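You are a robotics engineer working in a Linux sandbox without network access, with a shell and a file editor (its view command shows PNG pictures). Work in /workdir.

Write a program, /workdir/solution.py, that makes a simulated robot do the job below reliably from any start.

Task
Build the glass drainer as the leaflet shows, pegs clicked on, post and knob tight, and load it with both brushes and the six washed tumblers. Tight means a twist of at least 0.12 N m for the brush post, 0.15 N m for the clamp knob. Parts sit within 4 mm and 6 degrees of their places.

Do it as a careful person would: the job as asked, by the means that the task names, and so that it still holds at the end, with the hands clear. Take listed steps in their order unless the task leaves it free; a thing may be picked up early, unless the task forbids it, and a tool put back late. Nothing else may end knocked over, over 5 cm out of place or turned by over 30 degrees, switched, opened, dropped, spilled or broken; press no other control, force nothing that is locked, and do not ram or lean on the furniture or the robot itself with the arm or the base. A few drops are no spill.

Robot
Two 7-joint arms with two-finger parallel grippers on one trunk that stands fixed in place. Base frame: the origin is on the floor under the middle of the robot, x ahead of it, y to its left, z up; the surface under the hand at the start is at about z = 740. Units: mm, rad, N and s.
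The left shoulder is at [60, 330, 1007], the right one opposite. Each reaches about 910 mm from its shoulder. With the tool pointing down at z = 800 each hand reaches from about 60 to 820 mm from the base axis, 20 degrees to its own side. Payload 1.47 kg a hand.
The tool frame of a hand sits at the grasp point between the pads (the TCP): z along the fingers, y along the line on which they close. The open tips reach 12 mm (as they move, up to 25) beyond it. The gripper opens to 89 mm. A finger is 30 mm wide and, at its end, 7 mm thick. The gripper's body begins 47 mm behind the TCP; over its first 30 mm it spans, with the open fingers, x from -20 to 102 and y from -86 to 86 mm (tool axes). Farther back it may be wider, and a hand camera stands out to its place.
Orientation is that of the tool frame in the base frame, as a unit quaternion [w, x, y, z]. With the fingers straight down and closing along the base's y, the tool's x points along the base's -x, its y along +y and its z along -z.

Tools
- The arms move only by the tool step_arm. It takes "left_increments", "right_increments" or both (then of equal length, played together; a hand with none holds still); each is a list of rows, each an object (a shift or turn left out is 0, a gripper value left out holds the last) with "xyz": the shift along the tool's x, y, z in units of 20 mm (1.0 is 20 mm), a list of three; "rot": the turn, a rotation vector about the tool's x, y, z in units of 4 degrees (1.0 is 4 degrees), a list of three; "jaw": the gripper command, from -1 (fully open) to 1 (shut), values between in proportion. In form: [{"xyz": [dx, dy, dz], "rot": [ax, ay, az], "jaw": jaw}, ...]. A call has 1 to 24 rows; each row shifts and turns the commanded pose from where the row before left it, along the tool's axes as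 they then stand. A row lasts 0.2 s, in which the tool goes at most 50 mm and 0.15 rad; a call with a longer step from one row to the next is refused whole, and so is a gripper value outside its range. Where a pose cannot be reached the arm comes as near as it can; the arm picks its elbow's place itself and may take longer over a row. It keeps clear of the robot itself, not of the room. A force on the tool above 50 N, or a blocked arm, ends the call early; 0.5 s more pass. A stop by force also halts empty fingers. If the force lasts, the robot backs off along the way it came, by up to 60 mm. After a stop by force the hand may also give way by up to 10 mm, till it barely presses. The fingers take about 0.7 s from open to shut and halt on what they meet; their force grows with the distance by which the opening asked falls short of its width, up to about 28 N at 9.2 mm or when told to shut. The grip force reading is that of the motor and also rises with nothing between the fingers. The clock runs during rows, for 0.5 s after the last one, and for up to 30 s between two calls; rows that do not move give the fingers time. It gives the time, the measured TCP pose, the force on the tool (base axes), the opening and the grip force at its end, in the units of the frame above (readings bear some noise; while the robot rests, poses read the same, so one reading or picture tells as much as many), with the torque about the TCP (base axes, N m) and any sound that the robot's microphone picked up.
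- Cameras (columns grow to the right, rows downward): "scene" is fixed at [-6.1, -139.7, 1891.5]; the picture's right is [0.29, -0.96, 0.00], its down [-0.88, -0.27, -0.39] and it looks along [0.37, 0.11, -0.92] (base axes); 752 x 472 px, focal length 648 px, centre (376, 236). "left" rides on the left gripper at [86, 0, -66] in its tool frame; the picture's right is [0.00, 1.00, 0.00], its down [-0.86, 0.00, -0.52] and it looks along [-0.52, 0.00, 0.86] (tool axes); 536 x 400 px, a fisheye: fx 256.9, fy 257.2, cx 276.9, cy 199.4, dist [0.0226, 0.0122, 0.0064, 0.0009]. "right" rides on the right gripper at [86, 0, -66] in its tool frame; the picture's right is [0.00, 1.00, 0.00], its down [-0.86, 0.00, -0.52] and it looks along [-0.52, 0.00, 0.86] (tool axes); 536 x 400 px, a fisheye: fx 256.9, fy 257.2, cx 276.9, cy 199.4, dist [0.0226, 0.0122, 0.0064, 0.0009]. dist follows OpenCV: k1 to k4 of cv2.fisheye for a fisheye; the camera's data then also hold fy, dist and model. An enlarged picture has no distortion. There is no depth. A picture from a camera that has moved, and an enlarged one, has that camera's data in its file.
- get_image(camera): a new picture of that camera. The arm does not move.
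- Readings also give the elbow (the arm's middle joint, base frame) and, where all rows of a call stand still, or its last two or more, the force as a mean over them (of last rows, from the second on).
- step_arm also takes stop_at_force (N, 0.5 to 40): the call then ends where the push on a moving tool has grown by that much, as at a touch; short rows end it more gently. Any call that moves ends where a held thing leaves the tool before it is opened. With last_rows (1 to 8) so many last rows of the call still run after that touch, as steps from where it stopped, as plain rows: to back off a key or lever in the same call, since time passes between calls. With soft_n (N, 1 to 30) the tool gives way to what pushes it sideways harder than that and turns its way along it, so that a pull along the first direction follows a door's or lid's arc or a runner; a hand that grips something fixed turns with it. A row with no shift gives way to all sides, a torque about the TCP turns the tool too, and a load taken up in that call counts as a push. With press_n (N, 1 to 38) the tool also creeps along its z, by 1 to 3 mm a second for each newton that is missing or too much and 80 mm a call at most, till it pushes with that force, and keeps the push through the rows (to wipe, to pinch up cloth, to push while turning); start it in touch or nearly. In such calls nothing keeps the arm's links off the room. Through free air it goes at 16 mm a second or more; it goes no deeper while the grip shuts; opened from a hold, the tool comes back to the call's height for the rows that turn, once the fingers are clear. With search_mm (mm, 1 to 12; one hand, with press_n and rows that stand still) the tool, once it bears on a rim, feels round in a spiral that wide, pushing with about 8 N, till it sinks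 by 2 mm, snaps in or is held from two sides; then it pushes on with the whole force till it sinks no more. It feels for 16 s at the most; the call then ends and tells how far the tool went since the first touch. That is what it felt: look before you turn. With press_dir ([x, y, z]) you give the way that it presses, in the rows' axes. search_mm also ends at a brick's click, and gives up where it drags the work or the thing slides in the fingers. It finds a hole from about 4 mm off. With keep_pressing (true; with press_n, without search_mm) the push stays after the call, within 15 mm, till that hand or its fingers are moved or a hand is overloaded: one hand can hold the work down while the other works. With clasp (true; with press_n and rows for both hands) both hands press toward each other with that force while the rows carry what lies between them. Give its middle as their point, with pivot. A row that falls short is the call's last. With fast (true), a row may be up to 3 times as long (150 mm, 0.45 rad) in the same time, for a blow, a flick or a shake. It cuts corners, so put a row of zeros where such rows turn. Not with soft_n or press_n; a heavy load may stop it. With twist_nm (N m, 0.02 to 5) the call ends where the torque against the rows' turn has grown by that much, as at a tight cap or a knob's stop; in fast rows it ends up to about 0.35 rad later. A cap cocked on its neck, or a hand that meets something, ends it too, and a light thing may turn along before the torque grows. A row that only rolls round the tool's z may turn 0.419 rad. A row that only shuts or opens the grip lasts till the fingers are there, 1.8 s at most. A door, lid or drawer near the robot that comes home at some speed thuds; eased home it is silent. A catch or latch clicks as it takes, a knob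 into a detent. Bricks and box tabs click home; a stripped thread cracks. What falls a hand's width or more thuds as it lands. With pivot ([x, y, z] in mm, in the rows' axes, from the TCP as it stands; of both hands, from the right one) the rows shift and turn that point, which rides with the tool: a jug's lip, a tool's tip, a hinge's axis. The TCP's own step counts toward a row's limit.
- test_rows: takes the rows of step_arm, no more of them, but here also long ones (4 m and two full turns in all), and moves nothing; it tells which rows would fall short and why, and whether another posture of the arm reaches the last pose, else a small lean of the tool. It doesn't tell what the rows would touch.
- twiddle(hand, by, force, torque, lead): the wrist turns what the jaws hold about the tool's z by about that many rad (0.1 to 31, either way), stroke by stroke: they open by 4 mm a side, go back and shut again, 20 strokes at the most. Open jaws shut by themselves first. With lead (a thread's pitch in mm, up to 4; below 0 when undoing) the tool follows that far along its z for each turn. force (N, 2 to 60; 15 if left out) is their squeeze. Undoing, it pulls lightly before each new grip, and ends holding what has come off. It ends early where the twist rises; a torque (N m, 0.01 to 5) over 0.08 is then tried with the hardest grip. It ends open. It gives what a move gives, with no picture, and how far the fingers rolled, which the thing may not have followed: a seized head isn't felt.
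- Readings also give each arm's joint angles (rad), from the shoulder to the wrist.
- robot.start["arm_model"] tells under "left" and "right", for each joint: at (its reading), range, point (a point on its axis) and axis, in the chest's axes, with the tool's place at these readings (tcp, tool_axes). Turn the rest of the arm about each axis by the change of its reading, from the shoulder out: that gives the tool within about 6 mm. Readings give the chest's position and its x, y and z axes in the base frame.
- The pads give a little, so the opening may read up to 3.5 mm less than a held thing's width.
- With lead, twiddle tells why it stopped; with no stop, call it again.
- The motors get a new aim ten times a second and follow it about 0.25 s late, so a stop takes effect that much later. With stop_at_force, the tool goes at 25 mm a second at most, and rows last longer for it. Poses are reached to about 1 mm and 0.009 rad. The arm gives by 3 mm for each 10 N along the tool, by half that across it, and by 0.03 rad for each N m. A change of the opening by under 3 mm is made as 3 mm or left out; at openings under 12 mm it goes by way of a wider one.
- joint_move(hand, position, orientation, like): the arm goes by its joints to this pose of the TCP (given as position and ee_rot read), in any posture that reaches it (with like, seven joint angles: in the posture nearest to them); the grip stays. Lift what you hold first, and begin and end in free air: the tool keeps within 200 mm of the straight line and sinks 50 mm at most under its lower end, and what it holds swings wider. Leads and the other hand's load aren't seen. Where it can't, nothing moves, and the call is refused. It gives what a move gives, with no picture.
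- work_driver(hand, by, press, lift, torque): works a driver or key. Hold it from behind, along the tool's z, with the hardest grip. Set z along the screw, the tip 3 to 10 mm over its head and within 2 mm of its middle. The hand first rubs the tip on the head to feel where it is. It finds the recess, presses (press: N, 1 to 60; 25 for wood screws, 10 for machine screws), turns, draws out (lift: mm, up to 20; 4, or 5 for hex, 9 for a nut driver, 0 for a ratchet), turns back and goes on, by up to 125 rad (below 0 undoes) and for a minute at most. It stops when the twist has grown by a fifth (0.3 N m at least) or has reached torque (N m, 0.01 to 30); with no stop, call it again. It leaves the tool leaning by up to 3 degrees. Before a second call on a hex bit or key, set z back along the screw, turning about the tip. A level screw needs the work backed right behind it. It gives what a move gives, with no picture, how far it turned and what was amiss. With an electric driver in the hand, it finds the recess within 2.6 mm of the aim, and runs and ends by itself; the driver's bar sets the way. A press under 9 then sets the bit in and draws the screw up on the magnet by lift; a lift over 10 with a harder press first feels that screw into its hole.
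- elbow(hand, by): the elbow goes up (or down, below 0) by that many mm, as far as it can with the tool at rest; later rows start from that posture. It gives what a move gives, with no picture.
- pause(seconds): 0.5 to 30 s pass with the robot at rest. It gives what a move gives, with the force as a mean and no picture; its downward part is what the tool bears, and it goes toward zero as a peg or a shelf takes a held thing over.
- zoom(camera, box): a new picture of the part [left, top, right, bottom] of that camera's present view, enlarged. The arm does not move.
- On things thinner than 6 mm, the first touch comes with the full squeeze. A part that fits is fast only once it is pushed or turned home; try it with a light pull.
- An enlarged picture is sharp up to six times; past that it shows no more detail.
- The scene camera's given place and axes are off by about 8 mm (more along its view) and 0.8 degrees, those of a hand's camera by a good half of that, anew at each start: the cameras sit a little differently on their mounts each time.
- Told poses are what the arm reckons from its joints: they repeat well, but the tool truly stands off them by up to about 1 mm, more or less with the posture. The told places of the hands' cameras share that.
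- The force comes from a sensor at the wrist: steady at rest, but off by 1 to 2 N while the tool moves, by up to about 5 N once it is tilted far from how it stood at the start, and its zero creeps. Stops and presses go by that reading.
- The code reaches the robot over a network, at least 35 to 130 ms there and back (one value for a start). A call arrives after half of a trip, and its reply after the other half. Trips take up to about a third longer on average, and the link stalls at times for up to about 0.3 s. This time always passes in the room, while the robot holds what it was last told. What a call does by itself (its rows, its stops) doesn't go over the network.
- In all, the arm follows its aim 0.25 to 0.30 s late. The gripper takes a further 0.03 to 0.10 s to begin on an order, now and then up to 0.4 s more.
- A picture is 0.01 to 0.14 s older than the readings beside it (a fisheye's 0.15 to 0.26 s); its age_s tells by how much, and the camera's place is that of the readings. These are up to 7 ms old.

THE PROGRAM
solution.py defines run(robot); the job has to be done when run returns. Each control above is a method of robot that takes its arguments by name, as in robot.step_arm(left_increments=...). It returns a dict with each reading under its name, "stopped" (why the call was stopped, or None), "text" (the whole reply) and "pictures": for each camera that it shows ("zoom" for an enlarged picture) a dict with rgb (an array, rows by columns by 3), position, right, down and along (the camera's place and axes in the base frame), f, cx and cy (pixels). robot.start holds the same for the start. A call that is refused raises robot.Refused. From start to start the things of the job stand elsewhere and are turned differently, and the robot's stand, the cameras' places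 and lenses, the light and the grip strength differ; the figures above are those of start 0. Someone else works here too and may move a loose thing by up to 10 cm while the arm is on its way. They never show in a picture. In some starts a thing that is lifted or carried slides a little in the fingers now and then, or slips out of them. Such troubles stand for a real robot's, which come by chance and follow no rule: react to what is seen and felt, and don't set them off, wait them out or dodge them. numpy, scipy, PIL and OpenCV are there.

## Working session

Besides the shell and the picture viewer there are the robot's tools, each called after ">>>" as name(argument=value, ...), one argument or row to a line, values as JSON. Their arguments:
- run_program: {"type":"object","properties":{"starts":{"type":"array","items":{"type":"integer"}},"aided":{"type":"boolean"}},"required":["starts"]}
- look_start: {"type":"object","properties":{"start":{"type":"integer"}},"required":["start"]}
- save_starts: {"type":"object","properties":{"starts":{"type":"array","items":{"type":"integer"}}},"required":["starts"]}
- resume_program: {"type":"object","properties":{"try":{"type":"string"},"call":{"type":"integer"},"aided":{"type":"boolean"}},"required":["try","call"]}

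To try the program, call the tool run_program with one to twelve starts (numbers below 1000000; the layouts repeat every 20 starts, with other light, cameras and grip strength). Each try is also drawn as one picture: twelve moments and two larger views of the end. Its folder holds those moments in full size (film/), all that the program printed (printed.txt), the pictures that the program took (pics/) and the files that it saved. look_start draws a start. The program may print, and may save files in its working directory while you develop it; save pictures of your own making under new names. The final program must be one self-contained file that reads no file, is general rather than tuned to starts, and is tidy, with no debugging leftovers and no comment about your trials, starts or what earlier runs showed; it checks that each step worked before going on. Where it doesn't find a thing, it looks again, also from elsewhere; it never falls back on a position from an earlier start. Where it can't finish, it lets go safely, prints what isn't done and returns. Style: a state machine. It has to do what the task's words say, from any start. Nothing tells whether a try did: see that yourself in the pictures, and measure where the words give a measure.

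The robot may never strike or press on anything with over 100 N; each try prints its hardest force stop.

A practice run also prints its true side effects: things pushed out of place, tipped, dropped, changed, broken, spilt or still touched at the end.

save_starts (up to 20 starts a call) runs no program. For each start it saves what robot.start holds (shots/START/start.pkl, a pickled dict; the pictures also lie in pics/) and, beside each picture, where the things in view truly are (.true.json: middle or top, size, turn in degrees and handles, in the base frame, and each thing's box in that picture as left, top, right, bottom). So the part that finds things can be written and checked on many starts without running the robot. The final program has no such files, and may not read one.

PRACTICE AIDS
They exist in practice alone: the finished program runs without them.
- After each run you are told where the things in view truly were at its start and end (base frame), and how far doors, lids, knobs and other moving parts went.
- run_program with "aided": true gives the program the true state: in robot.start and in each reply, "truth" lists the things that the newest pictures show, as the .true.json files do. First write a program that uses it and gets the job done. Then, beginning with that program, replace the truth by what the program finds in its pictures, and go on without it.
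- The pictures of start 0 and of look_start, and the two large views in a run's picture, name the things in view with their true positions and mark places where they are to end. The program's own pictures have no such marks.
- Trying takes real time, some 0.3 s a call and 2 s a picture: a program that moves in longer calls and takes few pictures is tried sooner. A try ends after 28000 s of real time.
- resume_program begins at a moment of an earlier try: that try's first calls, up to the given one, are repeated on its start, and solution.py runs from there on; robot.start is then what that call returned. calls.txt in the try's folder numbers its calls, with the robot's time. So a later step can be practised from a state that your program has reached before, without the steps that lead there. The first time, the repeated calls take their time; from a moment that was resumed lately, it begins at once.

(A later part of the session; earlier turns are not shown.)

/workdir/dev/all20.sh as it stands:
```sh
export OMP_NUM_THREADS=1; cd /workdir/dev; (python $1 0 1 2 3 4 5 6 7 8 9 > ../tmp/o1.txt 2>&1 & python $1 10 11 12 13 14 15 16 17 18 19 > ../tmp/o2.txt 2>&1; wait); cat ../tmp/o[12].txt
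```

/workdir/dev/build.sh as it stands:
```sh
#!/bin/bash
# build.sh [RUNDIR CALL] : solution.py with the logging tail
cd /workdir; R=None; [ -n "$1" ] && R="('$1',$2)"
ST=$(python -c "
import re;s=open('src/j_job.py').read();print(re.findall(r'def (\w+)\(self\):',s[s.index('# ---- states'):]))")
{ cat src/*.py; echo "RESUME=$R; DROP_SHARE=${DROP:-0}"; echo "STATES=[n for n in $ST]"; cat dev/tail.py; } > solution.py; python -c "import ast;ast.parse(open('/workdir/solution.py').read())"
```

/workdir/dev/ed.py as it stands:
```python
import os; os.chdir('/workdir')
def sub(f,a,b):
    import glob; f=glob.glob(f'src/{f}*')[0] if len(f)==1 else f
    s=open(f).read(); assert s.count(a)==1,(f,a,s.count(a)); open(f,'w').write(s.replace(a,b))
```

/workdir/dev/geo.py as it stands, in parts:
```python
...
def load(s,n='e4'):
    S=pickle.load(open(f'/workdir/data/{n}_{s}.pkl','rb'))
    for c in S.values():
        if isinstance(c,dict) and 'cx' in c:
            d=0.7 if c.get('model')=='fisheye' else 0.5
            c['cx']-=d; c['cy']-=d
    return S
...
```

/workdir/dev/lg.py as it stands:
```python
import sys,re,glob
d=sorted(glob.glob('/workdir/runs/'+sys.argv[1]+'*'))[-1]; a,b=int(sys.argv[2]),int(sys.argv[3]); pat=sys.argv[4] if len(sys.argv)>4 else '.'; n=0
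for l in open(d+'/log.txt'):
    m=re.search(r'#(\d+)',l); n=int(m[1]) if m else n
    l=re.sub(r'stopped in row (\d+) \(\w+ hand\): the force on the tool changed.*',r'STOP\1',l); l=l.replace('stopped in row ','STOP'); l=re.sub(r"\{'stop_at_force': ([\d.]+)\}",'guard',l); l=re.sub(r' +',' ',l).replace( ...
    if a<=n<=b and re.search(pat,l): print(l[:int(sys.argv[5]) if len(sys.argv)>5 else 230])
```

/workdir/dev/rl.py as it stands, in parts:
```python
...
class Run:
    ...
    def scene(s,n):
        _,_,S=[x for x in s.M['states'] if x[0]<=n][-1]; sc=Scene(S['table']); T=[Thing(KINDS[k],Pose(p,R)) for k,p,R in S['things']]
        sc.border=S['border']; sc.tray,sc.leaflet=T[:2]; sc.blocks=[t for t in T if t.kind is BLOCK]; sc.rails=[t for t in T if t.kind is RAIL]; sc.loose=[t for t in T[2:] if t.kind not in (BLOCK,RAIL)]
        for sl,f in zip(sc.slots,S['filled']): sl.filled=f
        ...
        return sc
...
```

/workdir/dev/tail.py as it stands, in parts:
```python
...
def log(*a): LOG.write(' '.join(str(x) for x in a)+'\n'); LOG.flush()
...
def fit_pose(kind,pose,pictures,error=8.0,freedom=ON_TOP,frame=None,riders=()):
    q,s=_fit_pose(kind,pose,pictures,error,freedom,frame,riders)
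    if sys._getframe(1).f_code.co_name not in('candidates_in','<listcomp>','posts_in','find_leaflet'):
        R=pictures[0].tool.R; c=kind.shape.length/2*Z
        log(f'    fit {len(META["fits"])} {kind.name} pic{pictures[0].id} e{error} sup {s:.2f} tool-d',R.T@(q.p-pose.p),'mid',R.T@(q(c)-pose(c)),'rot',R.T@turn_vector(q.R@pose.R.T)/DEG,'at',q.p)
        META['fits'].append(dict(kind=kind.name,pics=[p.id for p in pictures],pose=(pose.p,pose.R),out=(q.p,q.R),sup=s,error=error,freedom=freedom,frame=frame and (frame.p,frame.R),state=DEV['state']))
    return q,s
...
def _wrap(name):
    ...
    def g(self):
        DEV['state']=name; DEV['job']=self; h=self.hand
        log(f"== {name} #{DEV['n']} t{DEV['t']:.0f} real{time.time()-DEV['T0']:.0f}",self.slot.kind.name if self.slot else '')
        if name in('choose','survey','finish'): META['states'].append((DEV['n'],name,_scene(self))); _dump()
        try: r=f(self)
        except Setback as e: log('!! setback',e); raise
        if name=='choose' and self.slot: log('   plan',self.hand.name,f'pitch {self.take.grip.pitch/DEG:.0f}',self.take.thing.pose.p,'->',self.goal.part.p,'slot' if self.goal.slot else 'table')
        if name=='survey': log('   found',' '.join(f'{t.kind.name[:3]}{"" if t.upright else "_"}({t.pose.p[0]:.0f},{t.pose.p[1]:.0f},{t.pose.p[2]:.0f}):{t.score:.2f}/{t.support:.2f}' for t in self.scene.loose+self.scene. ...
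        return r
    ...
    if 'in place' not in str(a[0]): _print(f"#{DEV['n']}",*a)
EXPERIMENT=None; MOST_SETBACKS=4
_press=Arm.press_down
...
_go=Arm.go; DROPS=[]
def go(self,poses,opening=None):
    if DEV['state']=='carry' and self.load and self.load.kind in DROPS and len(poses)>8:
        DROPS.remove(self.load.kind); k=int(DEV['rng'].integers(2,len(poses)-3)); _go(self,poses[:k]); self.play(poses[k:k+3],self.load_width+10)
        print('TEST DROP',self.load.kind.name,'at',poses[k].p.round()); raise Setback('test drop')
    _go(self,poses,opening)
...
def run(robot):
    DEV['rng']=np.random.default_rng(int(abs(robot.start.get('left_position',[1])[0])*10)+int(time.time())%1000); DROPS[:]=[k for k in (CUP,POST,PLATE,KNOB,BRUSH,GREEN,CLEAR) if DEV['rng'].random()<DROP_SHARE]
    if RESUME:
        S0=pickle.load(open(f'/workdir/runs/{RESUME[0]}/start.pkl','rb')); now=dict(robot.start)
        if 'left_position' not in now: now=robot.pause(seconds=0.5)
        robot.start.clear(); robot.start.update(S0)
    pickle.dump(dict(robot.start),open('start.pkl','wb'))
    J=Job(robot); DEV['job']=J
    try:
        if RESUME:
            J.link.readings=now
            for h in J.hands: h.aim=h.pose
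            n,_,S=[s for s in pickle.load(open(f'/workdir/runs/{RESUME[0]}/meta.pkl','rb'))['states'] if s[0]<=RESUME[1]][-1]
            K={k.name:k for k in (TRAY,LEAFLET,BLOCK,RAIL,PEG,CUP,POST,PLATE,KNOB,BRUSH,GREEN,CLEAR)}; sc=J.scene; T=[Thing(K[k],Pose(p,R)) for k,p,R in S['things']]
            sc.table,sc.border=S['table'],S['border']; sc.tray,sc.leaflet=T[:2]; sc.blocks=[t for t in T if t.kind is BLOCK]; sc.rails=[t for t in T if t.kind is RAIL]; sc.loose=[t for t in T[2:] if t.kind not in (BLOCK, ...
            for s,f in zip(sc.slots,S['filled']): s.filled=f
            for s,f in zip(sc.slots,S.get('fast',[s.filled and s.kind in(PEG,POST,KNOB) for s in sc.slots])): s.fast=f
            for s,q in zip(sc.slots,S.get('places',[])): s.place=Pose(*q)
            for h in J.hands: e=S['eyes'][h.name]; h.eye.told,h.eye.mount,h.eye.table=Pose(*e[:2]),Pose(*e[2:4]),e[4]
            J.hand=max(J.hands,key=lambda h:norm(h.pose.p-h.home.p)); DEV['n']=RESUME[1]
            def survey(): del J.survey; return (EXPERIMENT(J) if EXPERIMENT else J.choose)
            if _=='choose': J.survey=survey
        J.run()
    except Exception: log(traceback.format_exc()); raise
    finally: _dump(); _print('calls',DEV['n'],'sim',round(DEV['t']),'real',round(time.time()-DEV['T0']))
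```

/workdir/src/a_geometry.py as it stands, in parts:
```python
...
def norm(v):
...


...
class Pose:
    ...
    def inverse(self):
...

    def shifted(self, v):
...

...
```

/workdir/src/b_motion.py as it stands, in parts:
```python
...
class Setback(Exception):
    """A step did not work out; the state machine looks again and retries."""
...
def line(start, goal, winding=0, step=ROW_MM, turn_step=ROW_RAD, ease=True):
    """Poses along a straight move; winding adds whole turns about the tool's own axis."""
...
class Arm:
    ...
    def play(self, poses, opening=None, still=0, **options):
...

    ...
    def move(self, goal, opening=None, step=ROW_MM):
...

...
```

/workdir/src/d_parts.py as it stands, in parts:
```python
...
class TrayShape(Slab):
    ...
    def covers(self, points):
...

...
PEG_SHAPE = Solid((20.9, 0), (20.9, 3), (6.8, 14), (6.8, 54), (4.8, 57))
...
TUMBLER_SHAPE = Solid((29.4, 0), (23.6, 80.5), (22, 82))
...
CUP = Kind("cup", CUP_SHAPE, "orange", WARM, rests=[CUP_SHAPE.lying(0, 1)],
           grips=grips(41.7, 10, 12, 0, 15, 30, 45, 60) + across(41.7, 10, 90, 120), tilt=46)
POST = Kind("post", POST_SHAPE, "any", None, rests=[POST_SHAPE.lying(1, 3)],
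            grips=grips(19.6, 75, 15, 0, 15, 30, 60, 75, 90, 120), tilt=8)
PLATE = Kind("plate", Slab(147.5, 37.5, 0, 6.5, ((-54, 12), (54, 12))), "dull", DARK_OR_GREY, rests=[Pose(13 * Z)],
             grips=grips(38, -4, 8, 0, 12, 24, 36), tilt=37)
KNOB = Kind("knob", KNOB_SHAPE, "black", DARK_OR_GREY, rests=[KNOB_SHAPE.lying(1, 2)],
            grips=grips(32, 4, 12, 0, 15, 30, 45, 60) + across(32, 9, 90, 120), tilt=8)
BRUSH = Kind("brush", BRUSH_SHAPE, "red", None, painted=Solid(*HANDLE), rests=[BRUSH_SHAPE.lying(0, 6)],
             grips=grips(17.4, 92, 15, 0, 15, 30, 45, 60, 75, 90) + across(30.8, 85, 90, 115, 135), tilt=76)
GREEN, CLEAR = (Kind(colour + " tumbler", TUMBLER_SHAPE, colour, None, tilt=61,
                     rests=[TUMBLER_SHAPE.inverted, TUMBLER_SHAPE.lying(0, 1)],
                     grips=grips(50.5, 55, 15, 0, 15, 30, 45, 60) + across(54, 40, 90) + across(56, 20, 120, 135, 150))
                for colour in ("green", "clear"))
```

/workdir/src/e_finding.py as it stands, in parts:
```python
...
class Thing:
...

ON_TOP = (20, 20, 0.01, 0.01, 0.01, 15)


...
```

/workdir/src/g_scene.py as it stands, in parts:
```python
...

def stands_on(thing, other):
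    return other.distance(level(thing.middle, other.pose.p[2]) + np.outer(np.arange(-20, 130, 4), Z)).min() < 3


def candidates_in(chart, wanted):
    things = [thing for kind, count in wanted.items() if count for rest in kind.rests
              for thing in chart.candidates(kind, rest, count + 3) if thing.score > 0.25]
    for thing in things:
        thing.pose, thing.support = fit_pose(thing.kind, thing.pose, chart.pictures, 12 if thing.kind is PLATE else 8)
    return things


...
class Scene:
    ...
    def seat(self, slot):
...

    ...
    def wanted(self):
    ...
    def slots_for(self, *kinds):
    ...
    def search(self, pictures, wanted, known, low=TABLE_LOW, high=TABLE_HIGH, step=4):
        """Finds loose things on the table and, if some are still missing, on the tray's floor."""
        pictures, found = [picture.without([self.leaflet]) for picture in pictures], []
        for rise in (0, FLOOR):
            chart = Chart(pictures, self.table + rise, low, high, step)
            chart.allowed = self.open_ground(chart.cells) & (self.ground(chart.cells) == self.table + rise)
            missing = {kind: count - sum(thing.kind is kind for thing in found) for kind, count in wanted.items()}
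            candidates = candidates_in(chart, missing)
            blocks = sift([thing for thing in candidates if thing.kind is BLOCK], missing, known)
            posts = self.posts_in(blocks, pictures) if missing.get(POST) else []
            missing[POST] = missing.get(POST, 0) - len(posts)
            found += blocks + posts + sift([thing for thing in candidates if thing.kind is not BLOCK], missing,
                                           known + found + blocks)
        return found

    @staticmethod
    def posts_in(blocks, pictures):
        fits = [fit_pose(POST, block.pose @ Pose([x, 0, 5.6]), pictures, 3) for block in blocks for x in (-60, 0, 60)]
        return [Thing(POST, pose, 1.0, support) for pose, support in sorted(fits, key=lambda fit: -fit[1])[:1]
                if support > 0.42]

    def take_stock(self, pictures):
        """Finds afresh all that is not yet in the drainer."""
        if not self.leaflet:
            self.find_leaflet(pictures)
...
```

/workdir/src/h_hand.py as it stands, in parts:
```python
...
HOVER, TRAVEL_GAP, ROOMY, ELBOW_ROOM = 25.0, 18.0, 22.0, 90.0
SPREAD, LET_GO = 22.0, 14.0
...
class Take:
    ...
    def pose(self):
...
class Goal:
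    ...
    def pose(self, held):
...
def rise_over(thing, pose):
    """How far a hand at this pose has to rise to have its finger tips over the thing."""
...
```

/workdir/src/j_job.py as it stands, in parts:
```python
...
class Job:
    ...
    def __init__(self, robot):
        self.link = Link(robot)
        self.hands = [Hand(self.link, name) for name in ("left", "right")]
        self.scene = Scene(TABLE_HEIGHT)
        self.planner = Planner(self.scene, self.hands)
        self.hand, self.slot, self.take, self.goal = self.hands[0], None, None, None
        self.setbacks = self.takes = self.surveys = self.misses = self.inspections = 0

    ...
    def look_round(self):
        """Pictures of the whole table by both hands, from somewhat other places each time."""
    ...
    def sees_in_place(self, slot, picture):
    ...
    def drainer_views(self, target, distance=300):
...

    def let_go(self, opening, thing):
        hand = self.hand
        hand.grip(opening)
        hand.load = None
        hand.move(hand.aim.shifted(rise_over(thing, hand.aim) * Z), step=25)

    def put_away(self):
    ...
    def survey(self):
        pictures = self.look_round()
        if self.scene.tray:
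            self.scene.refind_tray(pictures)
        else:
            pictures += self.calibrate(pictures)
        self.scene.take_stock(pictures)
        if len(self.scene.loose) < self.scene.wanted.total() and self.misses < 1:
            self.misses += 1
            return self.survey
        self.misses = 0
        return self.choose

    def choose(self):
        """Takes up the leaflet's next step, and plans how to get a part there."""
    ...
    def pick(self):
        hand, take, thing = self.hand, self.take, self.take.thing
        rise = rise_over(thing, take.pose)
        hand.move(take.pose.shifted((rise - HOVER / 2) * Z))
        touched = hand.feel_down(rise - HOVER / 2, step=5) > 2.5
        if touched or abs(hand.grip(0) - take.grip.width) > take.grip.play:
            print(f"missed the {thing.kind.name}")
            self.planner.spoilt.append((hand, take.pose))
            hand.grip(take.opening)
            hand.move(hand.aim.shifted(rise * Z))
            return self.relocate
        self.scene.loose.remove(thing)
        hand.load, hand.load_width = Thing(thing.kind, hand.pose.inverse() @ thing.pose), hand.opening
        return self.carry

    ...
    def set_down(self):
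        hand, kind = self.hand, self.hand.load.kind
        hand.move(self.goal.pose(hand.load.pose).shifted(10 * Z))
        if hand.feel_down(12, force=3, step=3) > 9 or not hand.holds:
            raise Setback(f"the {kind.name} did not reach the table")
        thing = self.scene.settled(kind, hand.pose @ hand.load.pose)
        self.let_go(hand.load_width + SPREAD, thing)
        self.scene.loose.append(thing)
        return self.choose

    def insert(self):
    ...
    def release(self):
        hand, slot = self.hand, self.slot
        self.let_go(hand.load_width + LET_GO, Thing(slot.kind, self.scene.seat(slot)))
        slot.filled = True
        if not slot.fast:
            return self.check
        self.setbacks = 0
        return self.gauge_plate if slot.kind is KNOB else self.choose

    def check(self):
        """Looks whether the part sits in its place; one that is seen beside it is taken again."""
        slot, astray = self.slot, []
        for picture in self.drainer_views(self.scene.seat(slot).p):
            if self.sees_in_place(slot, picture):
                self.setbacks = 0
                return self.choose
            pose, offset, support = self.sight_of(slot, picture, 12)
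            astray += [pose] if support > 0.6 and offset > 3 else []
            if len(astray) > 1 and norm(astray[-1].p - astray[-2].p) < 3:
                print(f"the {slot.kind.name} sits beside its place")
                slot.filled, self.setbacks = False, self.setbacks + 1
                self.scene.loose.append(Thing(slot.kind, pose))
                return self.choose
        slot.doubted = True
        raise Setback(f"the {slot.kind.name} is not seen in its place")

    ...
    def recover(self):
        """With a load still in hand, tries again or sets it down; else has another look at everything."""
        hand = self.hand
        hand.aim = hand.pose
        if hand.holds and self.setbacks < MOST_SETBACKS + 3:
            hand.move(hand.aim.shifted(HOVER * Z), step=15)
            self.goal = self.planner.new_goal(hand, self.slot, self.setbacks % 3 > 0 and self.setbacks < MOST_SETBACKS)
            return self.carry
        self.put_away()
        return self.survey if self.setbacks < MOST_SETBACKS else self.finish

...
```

View /workdir/tmp/a.png

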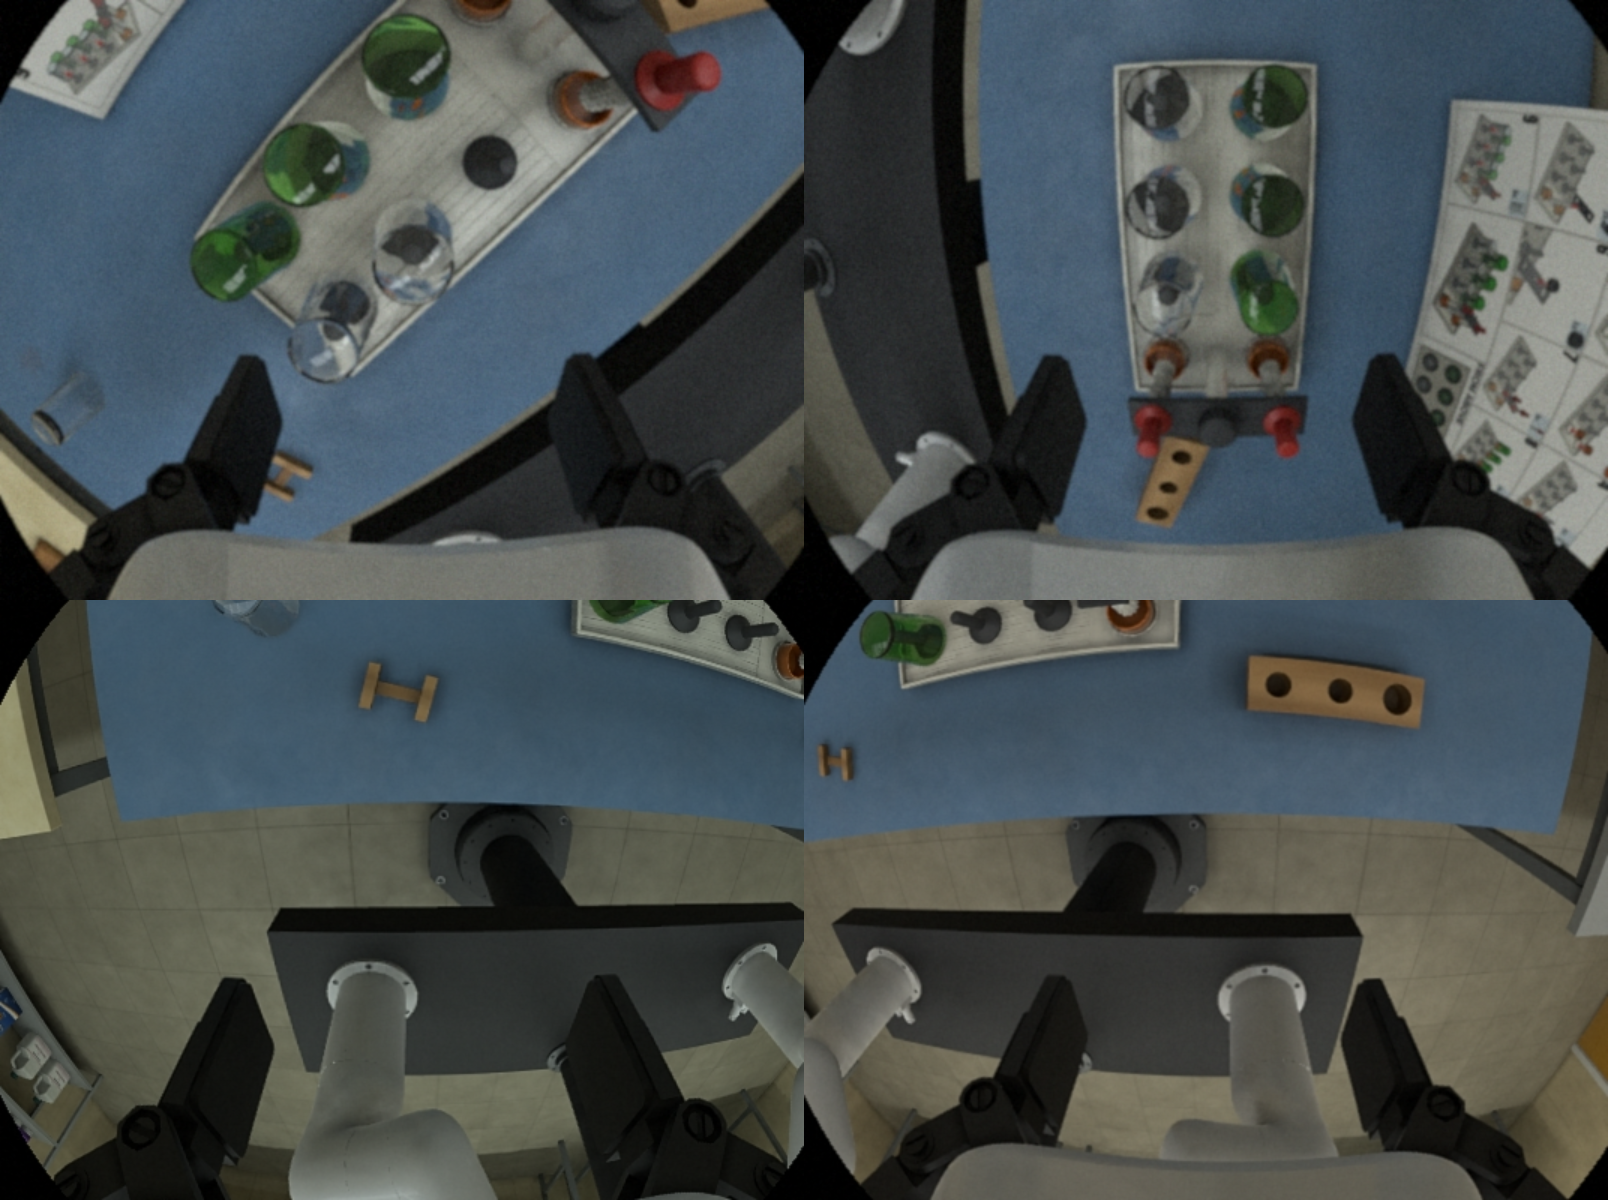

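```bash
cd /workdir/dev && python - <<'E'
from ed import sub
sub('j','''        self.scene.take_stock(pictures)
        if len(self.scene.loose) < self.scene.wanted.total() and self.misses < 1:
            self.misses += 1
            return self.survey
        self.misses = 0
        return self.choose
''','''        self.scene.take_stock(pictures)
        return self.scour if len(self.scene.loose) < self.scene.wanted.total() else self.choose

    def scour(self):
        """Something is missing: looks again from other places, and closely at the drainer."""
        self.scene.take_stock(self.look_round() + list(self.drainer_views(self.scene.tray.pose.p)))
        return self.choose
''')
sub('j','self.surveys = self.misses = self.inspections','self.surveys = self.inspections')
sub('j','''        hand.move(hand.aim.shifted(rise_over(thing, hand.aim) * Z), step=25)
''','''        self.rise(rise_over(thing, hand.aim))
''')
sub('j','''    def let_go(self, opening, thing):''','''    def rise(self, height):
        """Goes straight up; the last few millimetres do not matter."""
        hand, goal = self.hand, self.hand.aim.shifted(height * Z)
        if hand.play(line(hand.aim, goal, step=25))["stopped"] or norm(hand.aim.p - goal.p) > HOVER / 2:
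            raise Setback(f"the {hand.name} hand does not come up")

    def let_go(self, opening, thing):''')
sub('j','''            hand.move(hand.aim.shifted(rise * Z))
''','''            self.rise(rise)
''')
sub('j','''            hand.move(hand.aim.shifted(HOVER * Z), step=15)
''','''            self.rise(HOVER)
''')
sub('j','''        self.let_go(hand.load_width + LET_GO, Thing(slot.kind, self.scene.seat(slot)))
        slot.filled = True
''','''        slot.filled = True
        self.let_go(hand.load_width + LET_GO, Thing(slot.kind, self.scene.seat(slot)))
''')
sub('j','''        self.let_go(hand.load_width + SPREAD, thing)
        self.scene.loose.append(thing)
''','''        self.scene.loose.append(thing)
        self.let_go(hand.load_width + SPREAD, thing)
''')
sub('e','''ON_TOP = (20, 20, 0.01, 0.01, 0.01, 15)
''','''ON_TOP, ASKEW = (20, 20, 0.01, 0.01, 0.01, 15), (20, 20, 3, 5, 5, 15)
''')
sub('g','''def stands_on(thing, other):
    return other''','''def stands_on(thing, other):
    if {thing.kind.shape, other.kind.shape} == {TUMBLER_SHAPE, PEG_SHAPE} and thing.upright and other.upright:
        return False
    return other''')
sub('g','''def candidates_in(chart, wanted):''','''def candidates_in(chart, wanted, freedom):''')
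sub('g','''chart.pictures, 12 if thing.kind is PLATE else 8)''','''chart.pictures, 12 if thing.kind is PLATE else 8, freedom)''')
sub('g','''            candidates = candidates_in(chart, missing)
''','''            candidates = candidates_in(chart, missing, ASKEW if rise else ON_TOP)
            candidates += self.over_pegs(pictures) if rise and missing.get(CLEAR) else []
''')
sub('g','''    @staticmethod
    def posts_in''','''    def over_pegs(self, pictures):
        """A clear tumbler has no colour of its own against the tray, so its outline is tried over each free peg."""
        fits = [fit_pose(CLEAR, self.seat(slot), pictures, 14, ASKEW) for slot in self.slots_for(GREEN, CLEAR) if not slot.filled]
        return [Thing(CLEAR, pose, 0.4, support) for pose, support in fits]

    @staticmethod
    def posts_in''')
sub('dev/tail.py',"if name=='survey': log(","if name in('survey','scour'): log(")
sub('dev/tail.py',"'posts_in','find_leaflet')","'posts_in','over_pegs','find_leaflet')")
sub('dev/tail.py',"if name in('choose','survey','finish')","if name in('choose','survey','scour','finish')")
sub('dev/tail.py','''k=int(DEV['rng'].integers(2,len(poses)-3)); _go(self,poses[:k]); self.play(poses[k:k+3],self.load_width+10)''','''ks=[k for k in range(2,len(poses)-1) if not OVER_TRAY or DEV['job'].scene.tray.kind.shape.covers(DEV['job'].scene.tray.pose.inverse()(poses[k+1].p))] or [3]; k=int(DEV['rng'].choice(ks)); _go(self,poses[:k]); self.play(poses[k:k+3],self.load_width+10)''')
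sub('dev/tail.py',"DROPS[:]=[k for k in (CUP,POST,PLATE,KNOB,BRUSH,GREEN,CLEAR) if DEV['rng'].random()<DROP_SHARE]","DROPS[:]=[k for k in DROP_KINDS if DEV['rng'].random()<DROP_SHARE]")
sub('dev/build.sh','DROP_SHARE=${DROP:-0}"','DROP_SHARE=${DROP:-0}; OVER_TRAY=${OVER:-0}; DROP_KINDS=[${KINDS:-CUP,POST,PLATE,KNOB,BRUSH,GREEN,CLEAR}]"')
E
cat lib.py | head -30; python lg.py 026_start42 500 550 '== choose|plan' 120
```

```text
import glob,pickle,sys,os
for f in sorted(glob.glob('/workdir/src/*.py')): exec(compile(open(f).read(),f,'exec'))
np.set_printoptions(precision=2, suppress=True, linewidth=170)
class FakeRobot:
    class Refused(Exception): pass
    def __init__(s,n): s.start=pickle.load(open(f'/workdir/shots/{n%20}/start.pkl','rb'))
from geo import tile,save,bright
def pics(s,n='e4'):
    S=pickle.load(open(f'/workdir/data/{n}_{s}.pkl','rb')); link=Link(FakeRobot(s)); out={}
    eyes={h:Eye(link.robot.start['pictures'][h],Arm(link,h).pose) for h in('left','right')}
    for k,c in S.items():
        if isinstance(c,dict) and 'hand' in c:
            h=c['hand']; out[k]=Picture(c,eyes[h],c['read'][h+'_position'],c['read'][h+'_width']); out[k].raw=c['rgb']; out[k].hand=h; out[k].read=c['read']
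    for h in eyes: eyes[h].learn_table(next(p for p in out.values() if p.hand==h))
    return out,eyes
def show(sights,x,k=1,g=0.7,im=None):
    if not isinstance(sights,list): sights=[sights]
    p=sights[0].picture
    if im is None: im=bright(cv2.resize(getattr(p,'raw',p.rgb),None,fx=k,fy=k,interpolation=cv2.INTER_CUBIC).clip(0,255),g)
    for s in sights:
        _,px,n=s.trace(x,0)
        for u,v in zip((px+0.5)*k-0.5,n):
            cv2.line(im,tuple((u*8).astype(int)),tuple(((u+v*3)*8).astype(int)),(255,255,0),1,cv2.LINE_AA,3)
    return im
def cpics(s,n='e4'):
    P,E=pics(s,n); r=pickle.load(open('/workdir/dev/cal4.pkl','rb'))
    for h in E: E[h].mount=Pose(*r[s,h][2:])
    return P,E,Pose(*r[s,'left'][:2])
def tri(obs):
    A=np.zeros((3,3)); b=np.zeros(3); L=[]
== choose #509 t1132 real2233 brush
 plan left pitch 0 [267.2 -223.8 740.] -> [542. -86.6 779.2] slot
== choose #529 t1170 real2283 brush
 plan left pitch 0 [474.7 466.8 740.] -> [518.2 163.3 750.7] slot
== choose #548 t1202 real2334 green tumbler
 plan left pitch 0 [498.8 277.7 740.] -> [521.9 80.6 750.8] slot
```

```bash
cd /workdir/dev && python - <<'E'
from ed import sub
sub('j','''        slot.filled = True
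        self.let_go''','''        slot.filled, slot.doubted = True, not slot.fast
        self.let_go''')
sub('j','''            if self.sees_in_place(slot, picture):
                self.setbacks = 0
''','''            if self.sees_in_place(slot, picture):
                slot.doubted, self.setbacks = False, 0
''')
sub('j','''                slot.filled, self.setbacks = False, self.setbacks + 1
''','''                slot.filled = slot.doubted = False
                self.setbacks += 1
''')
sub('j','''        slot.doubted = True
        raise Setback(f"the {slot.kind.name} is not seen''','''        raise Setback(f"the {slot.kind.name} is not seen''')
sub('dev/tail.py',"if DEV['state']=='carry' and self.load and self.load.kind in DROPS and len(poses)>8:","if DEV['state']=='carry' and self.load and self.load.kind in DROPS and len(poses)>8 and DEV.get('dropped') is not DEV['job'].slot:\n        DEV['dropped']=DEV['job'].slot")
sub('dev/tail.py',"MOST_SETBACKS=4","MOST_SETBACKS=3")
E
cd /workdir; DROP=1 OVER=1 KINDS=GREEN,GREEN,GREEN,CLEAR,CLEAR,CLEAR bash dev/build.sh 026_start42 529; (bash dev/all20.sh fake.py > tmp/dry.txt 2>&1 &)
```

```text
(no output)
```

>>> resume_program(
  try="026_start42",
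  call=529,
)

```text
start 42: the program ran to its end; ended at 1621 s after 258 calls; force stops 1, the hardest at 50 N; side effects: none; picture: runs/030_start42/film.png
truly, at the start (base frame, mm): 
truly, at the end (base frame, mm): drainer base middle [481.0, 36.0, 751.0], turned -87.0 degrees; washed tumbler middle [525.0, -2.0, 793.0], turned -157.0 degrees; washed tumbler middle [524.0, 81.0, 793.0], turned -76.0 degrees; washed tumbler middle [518.0, 164.0, 793.0], turned -111.0 degrees; washed tumbler middle [464.0, 120.0, 779.0], turned -141.0 degrees; washed tumbler middle [585.0, 508.0, 781.0], turned -40.0 degrees; washed tumbler middle [409.0, 240.0, 775.0], turned 134.0 degrees; brush arm middle [487.0, -88.0, 861.0], turned -87.0 degrees; drip cup middle [541.0, -86.0, 763.0], turned 114.0 degrees; glass brush middle [541.0, -87.0, 842.0], turned -31.0 degrees; drip cup middle [432.0, -91.0, 763.0], turned -18.0 degrees; glass brush middle [434.0, -90.0, 842.0], turned -27.0 degrees; draining peg middle [421.0, 212.0, 767.0], turned 18.0 degrees; draining peg middle [436.0, 77.0, 781.0], turned -47.0 degrees; draining peg middle [440.0, -5.0, 781.0], turned -10.0 degrees; brush post middle [487.0, -89.0, 814.0], turned -72.0 degrees
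#537 TEST DROP green tumbler at [518. 164. 918.]
#537 setback in carry: test drop
#582 TEST DROP green tumbler at [522.  81. 912.]
#582 setback in carry: test drop
#629 TEST DROP green tumbler at [550.  50. 933.]
#629 setback in carry: test drop
#689 TEST DROP clear tumbler at [433. 166. 910.]
#689 setback in carry: test drop
#712 looking for the clear tumbler again
#724 the clear tumbler has slid in the fingers
#756 setback in insert: the clear tumbler did not go in
#760 the clear tumbler has slid in the fingers
#763 the clear tumbler has slid in the fingers
#786 setback in check: the clear tumbler is not seen in its place
#787 not done: 2 x clear tumbler, clear tumbler (not seen in its place)
calls 787 sim 1621 real 2759
```

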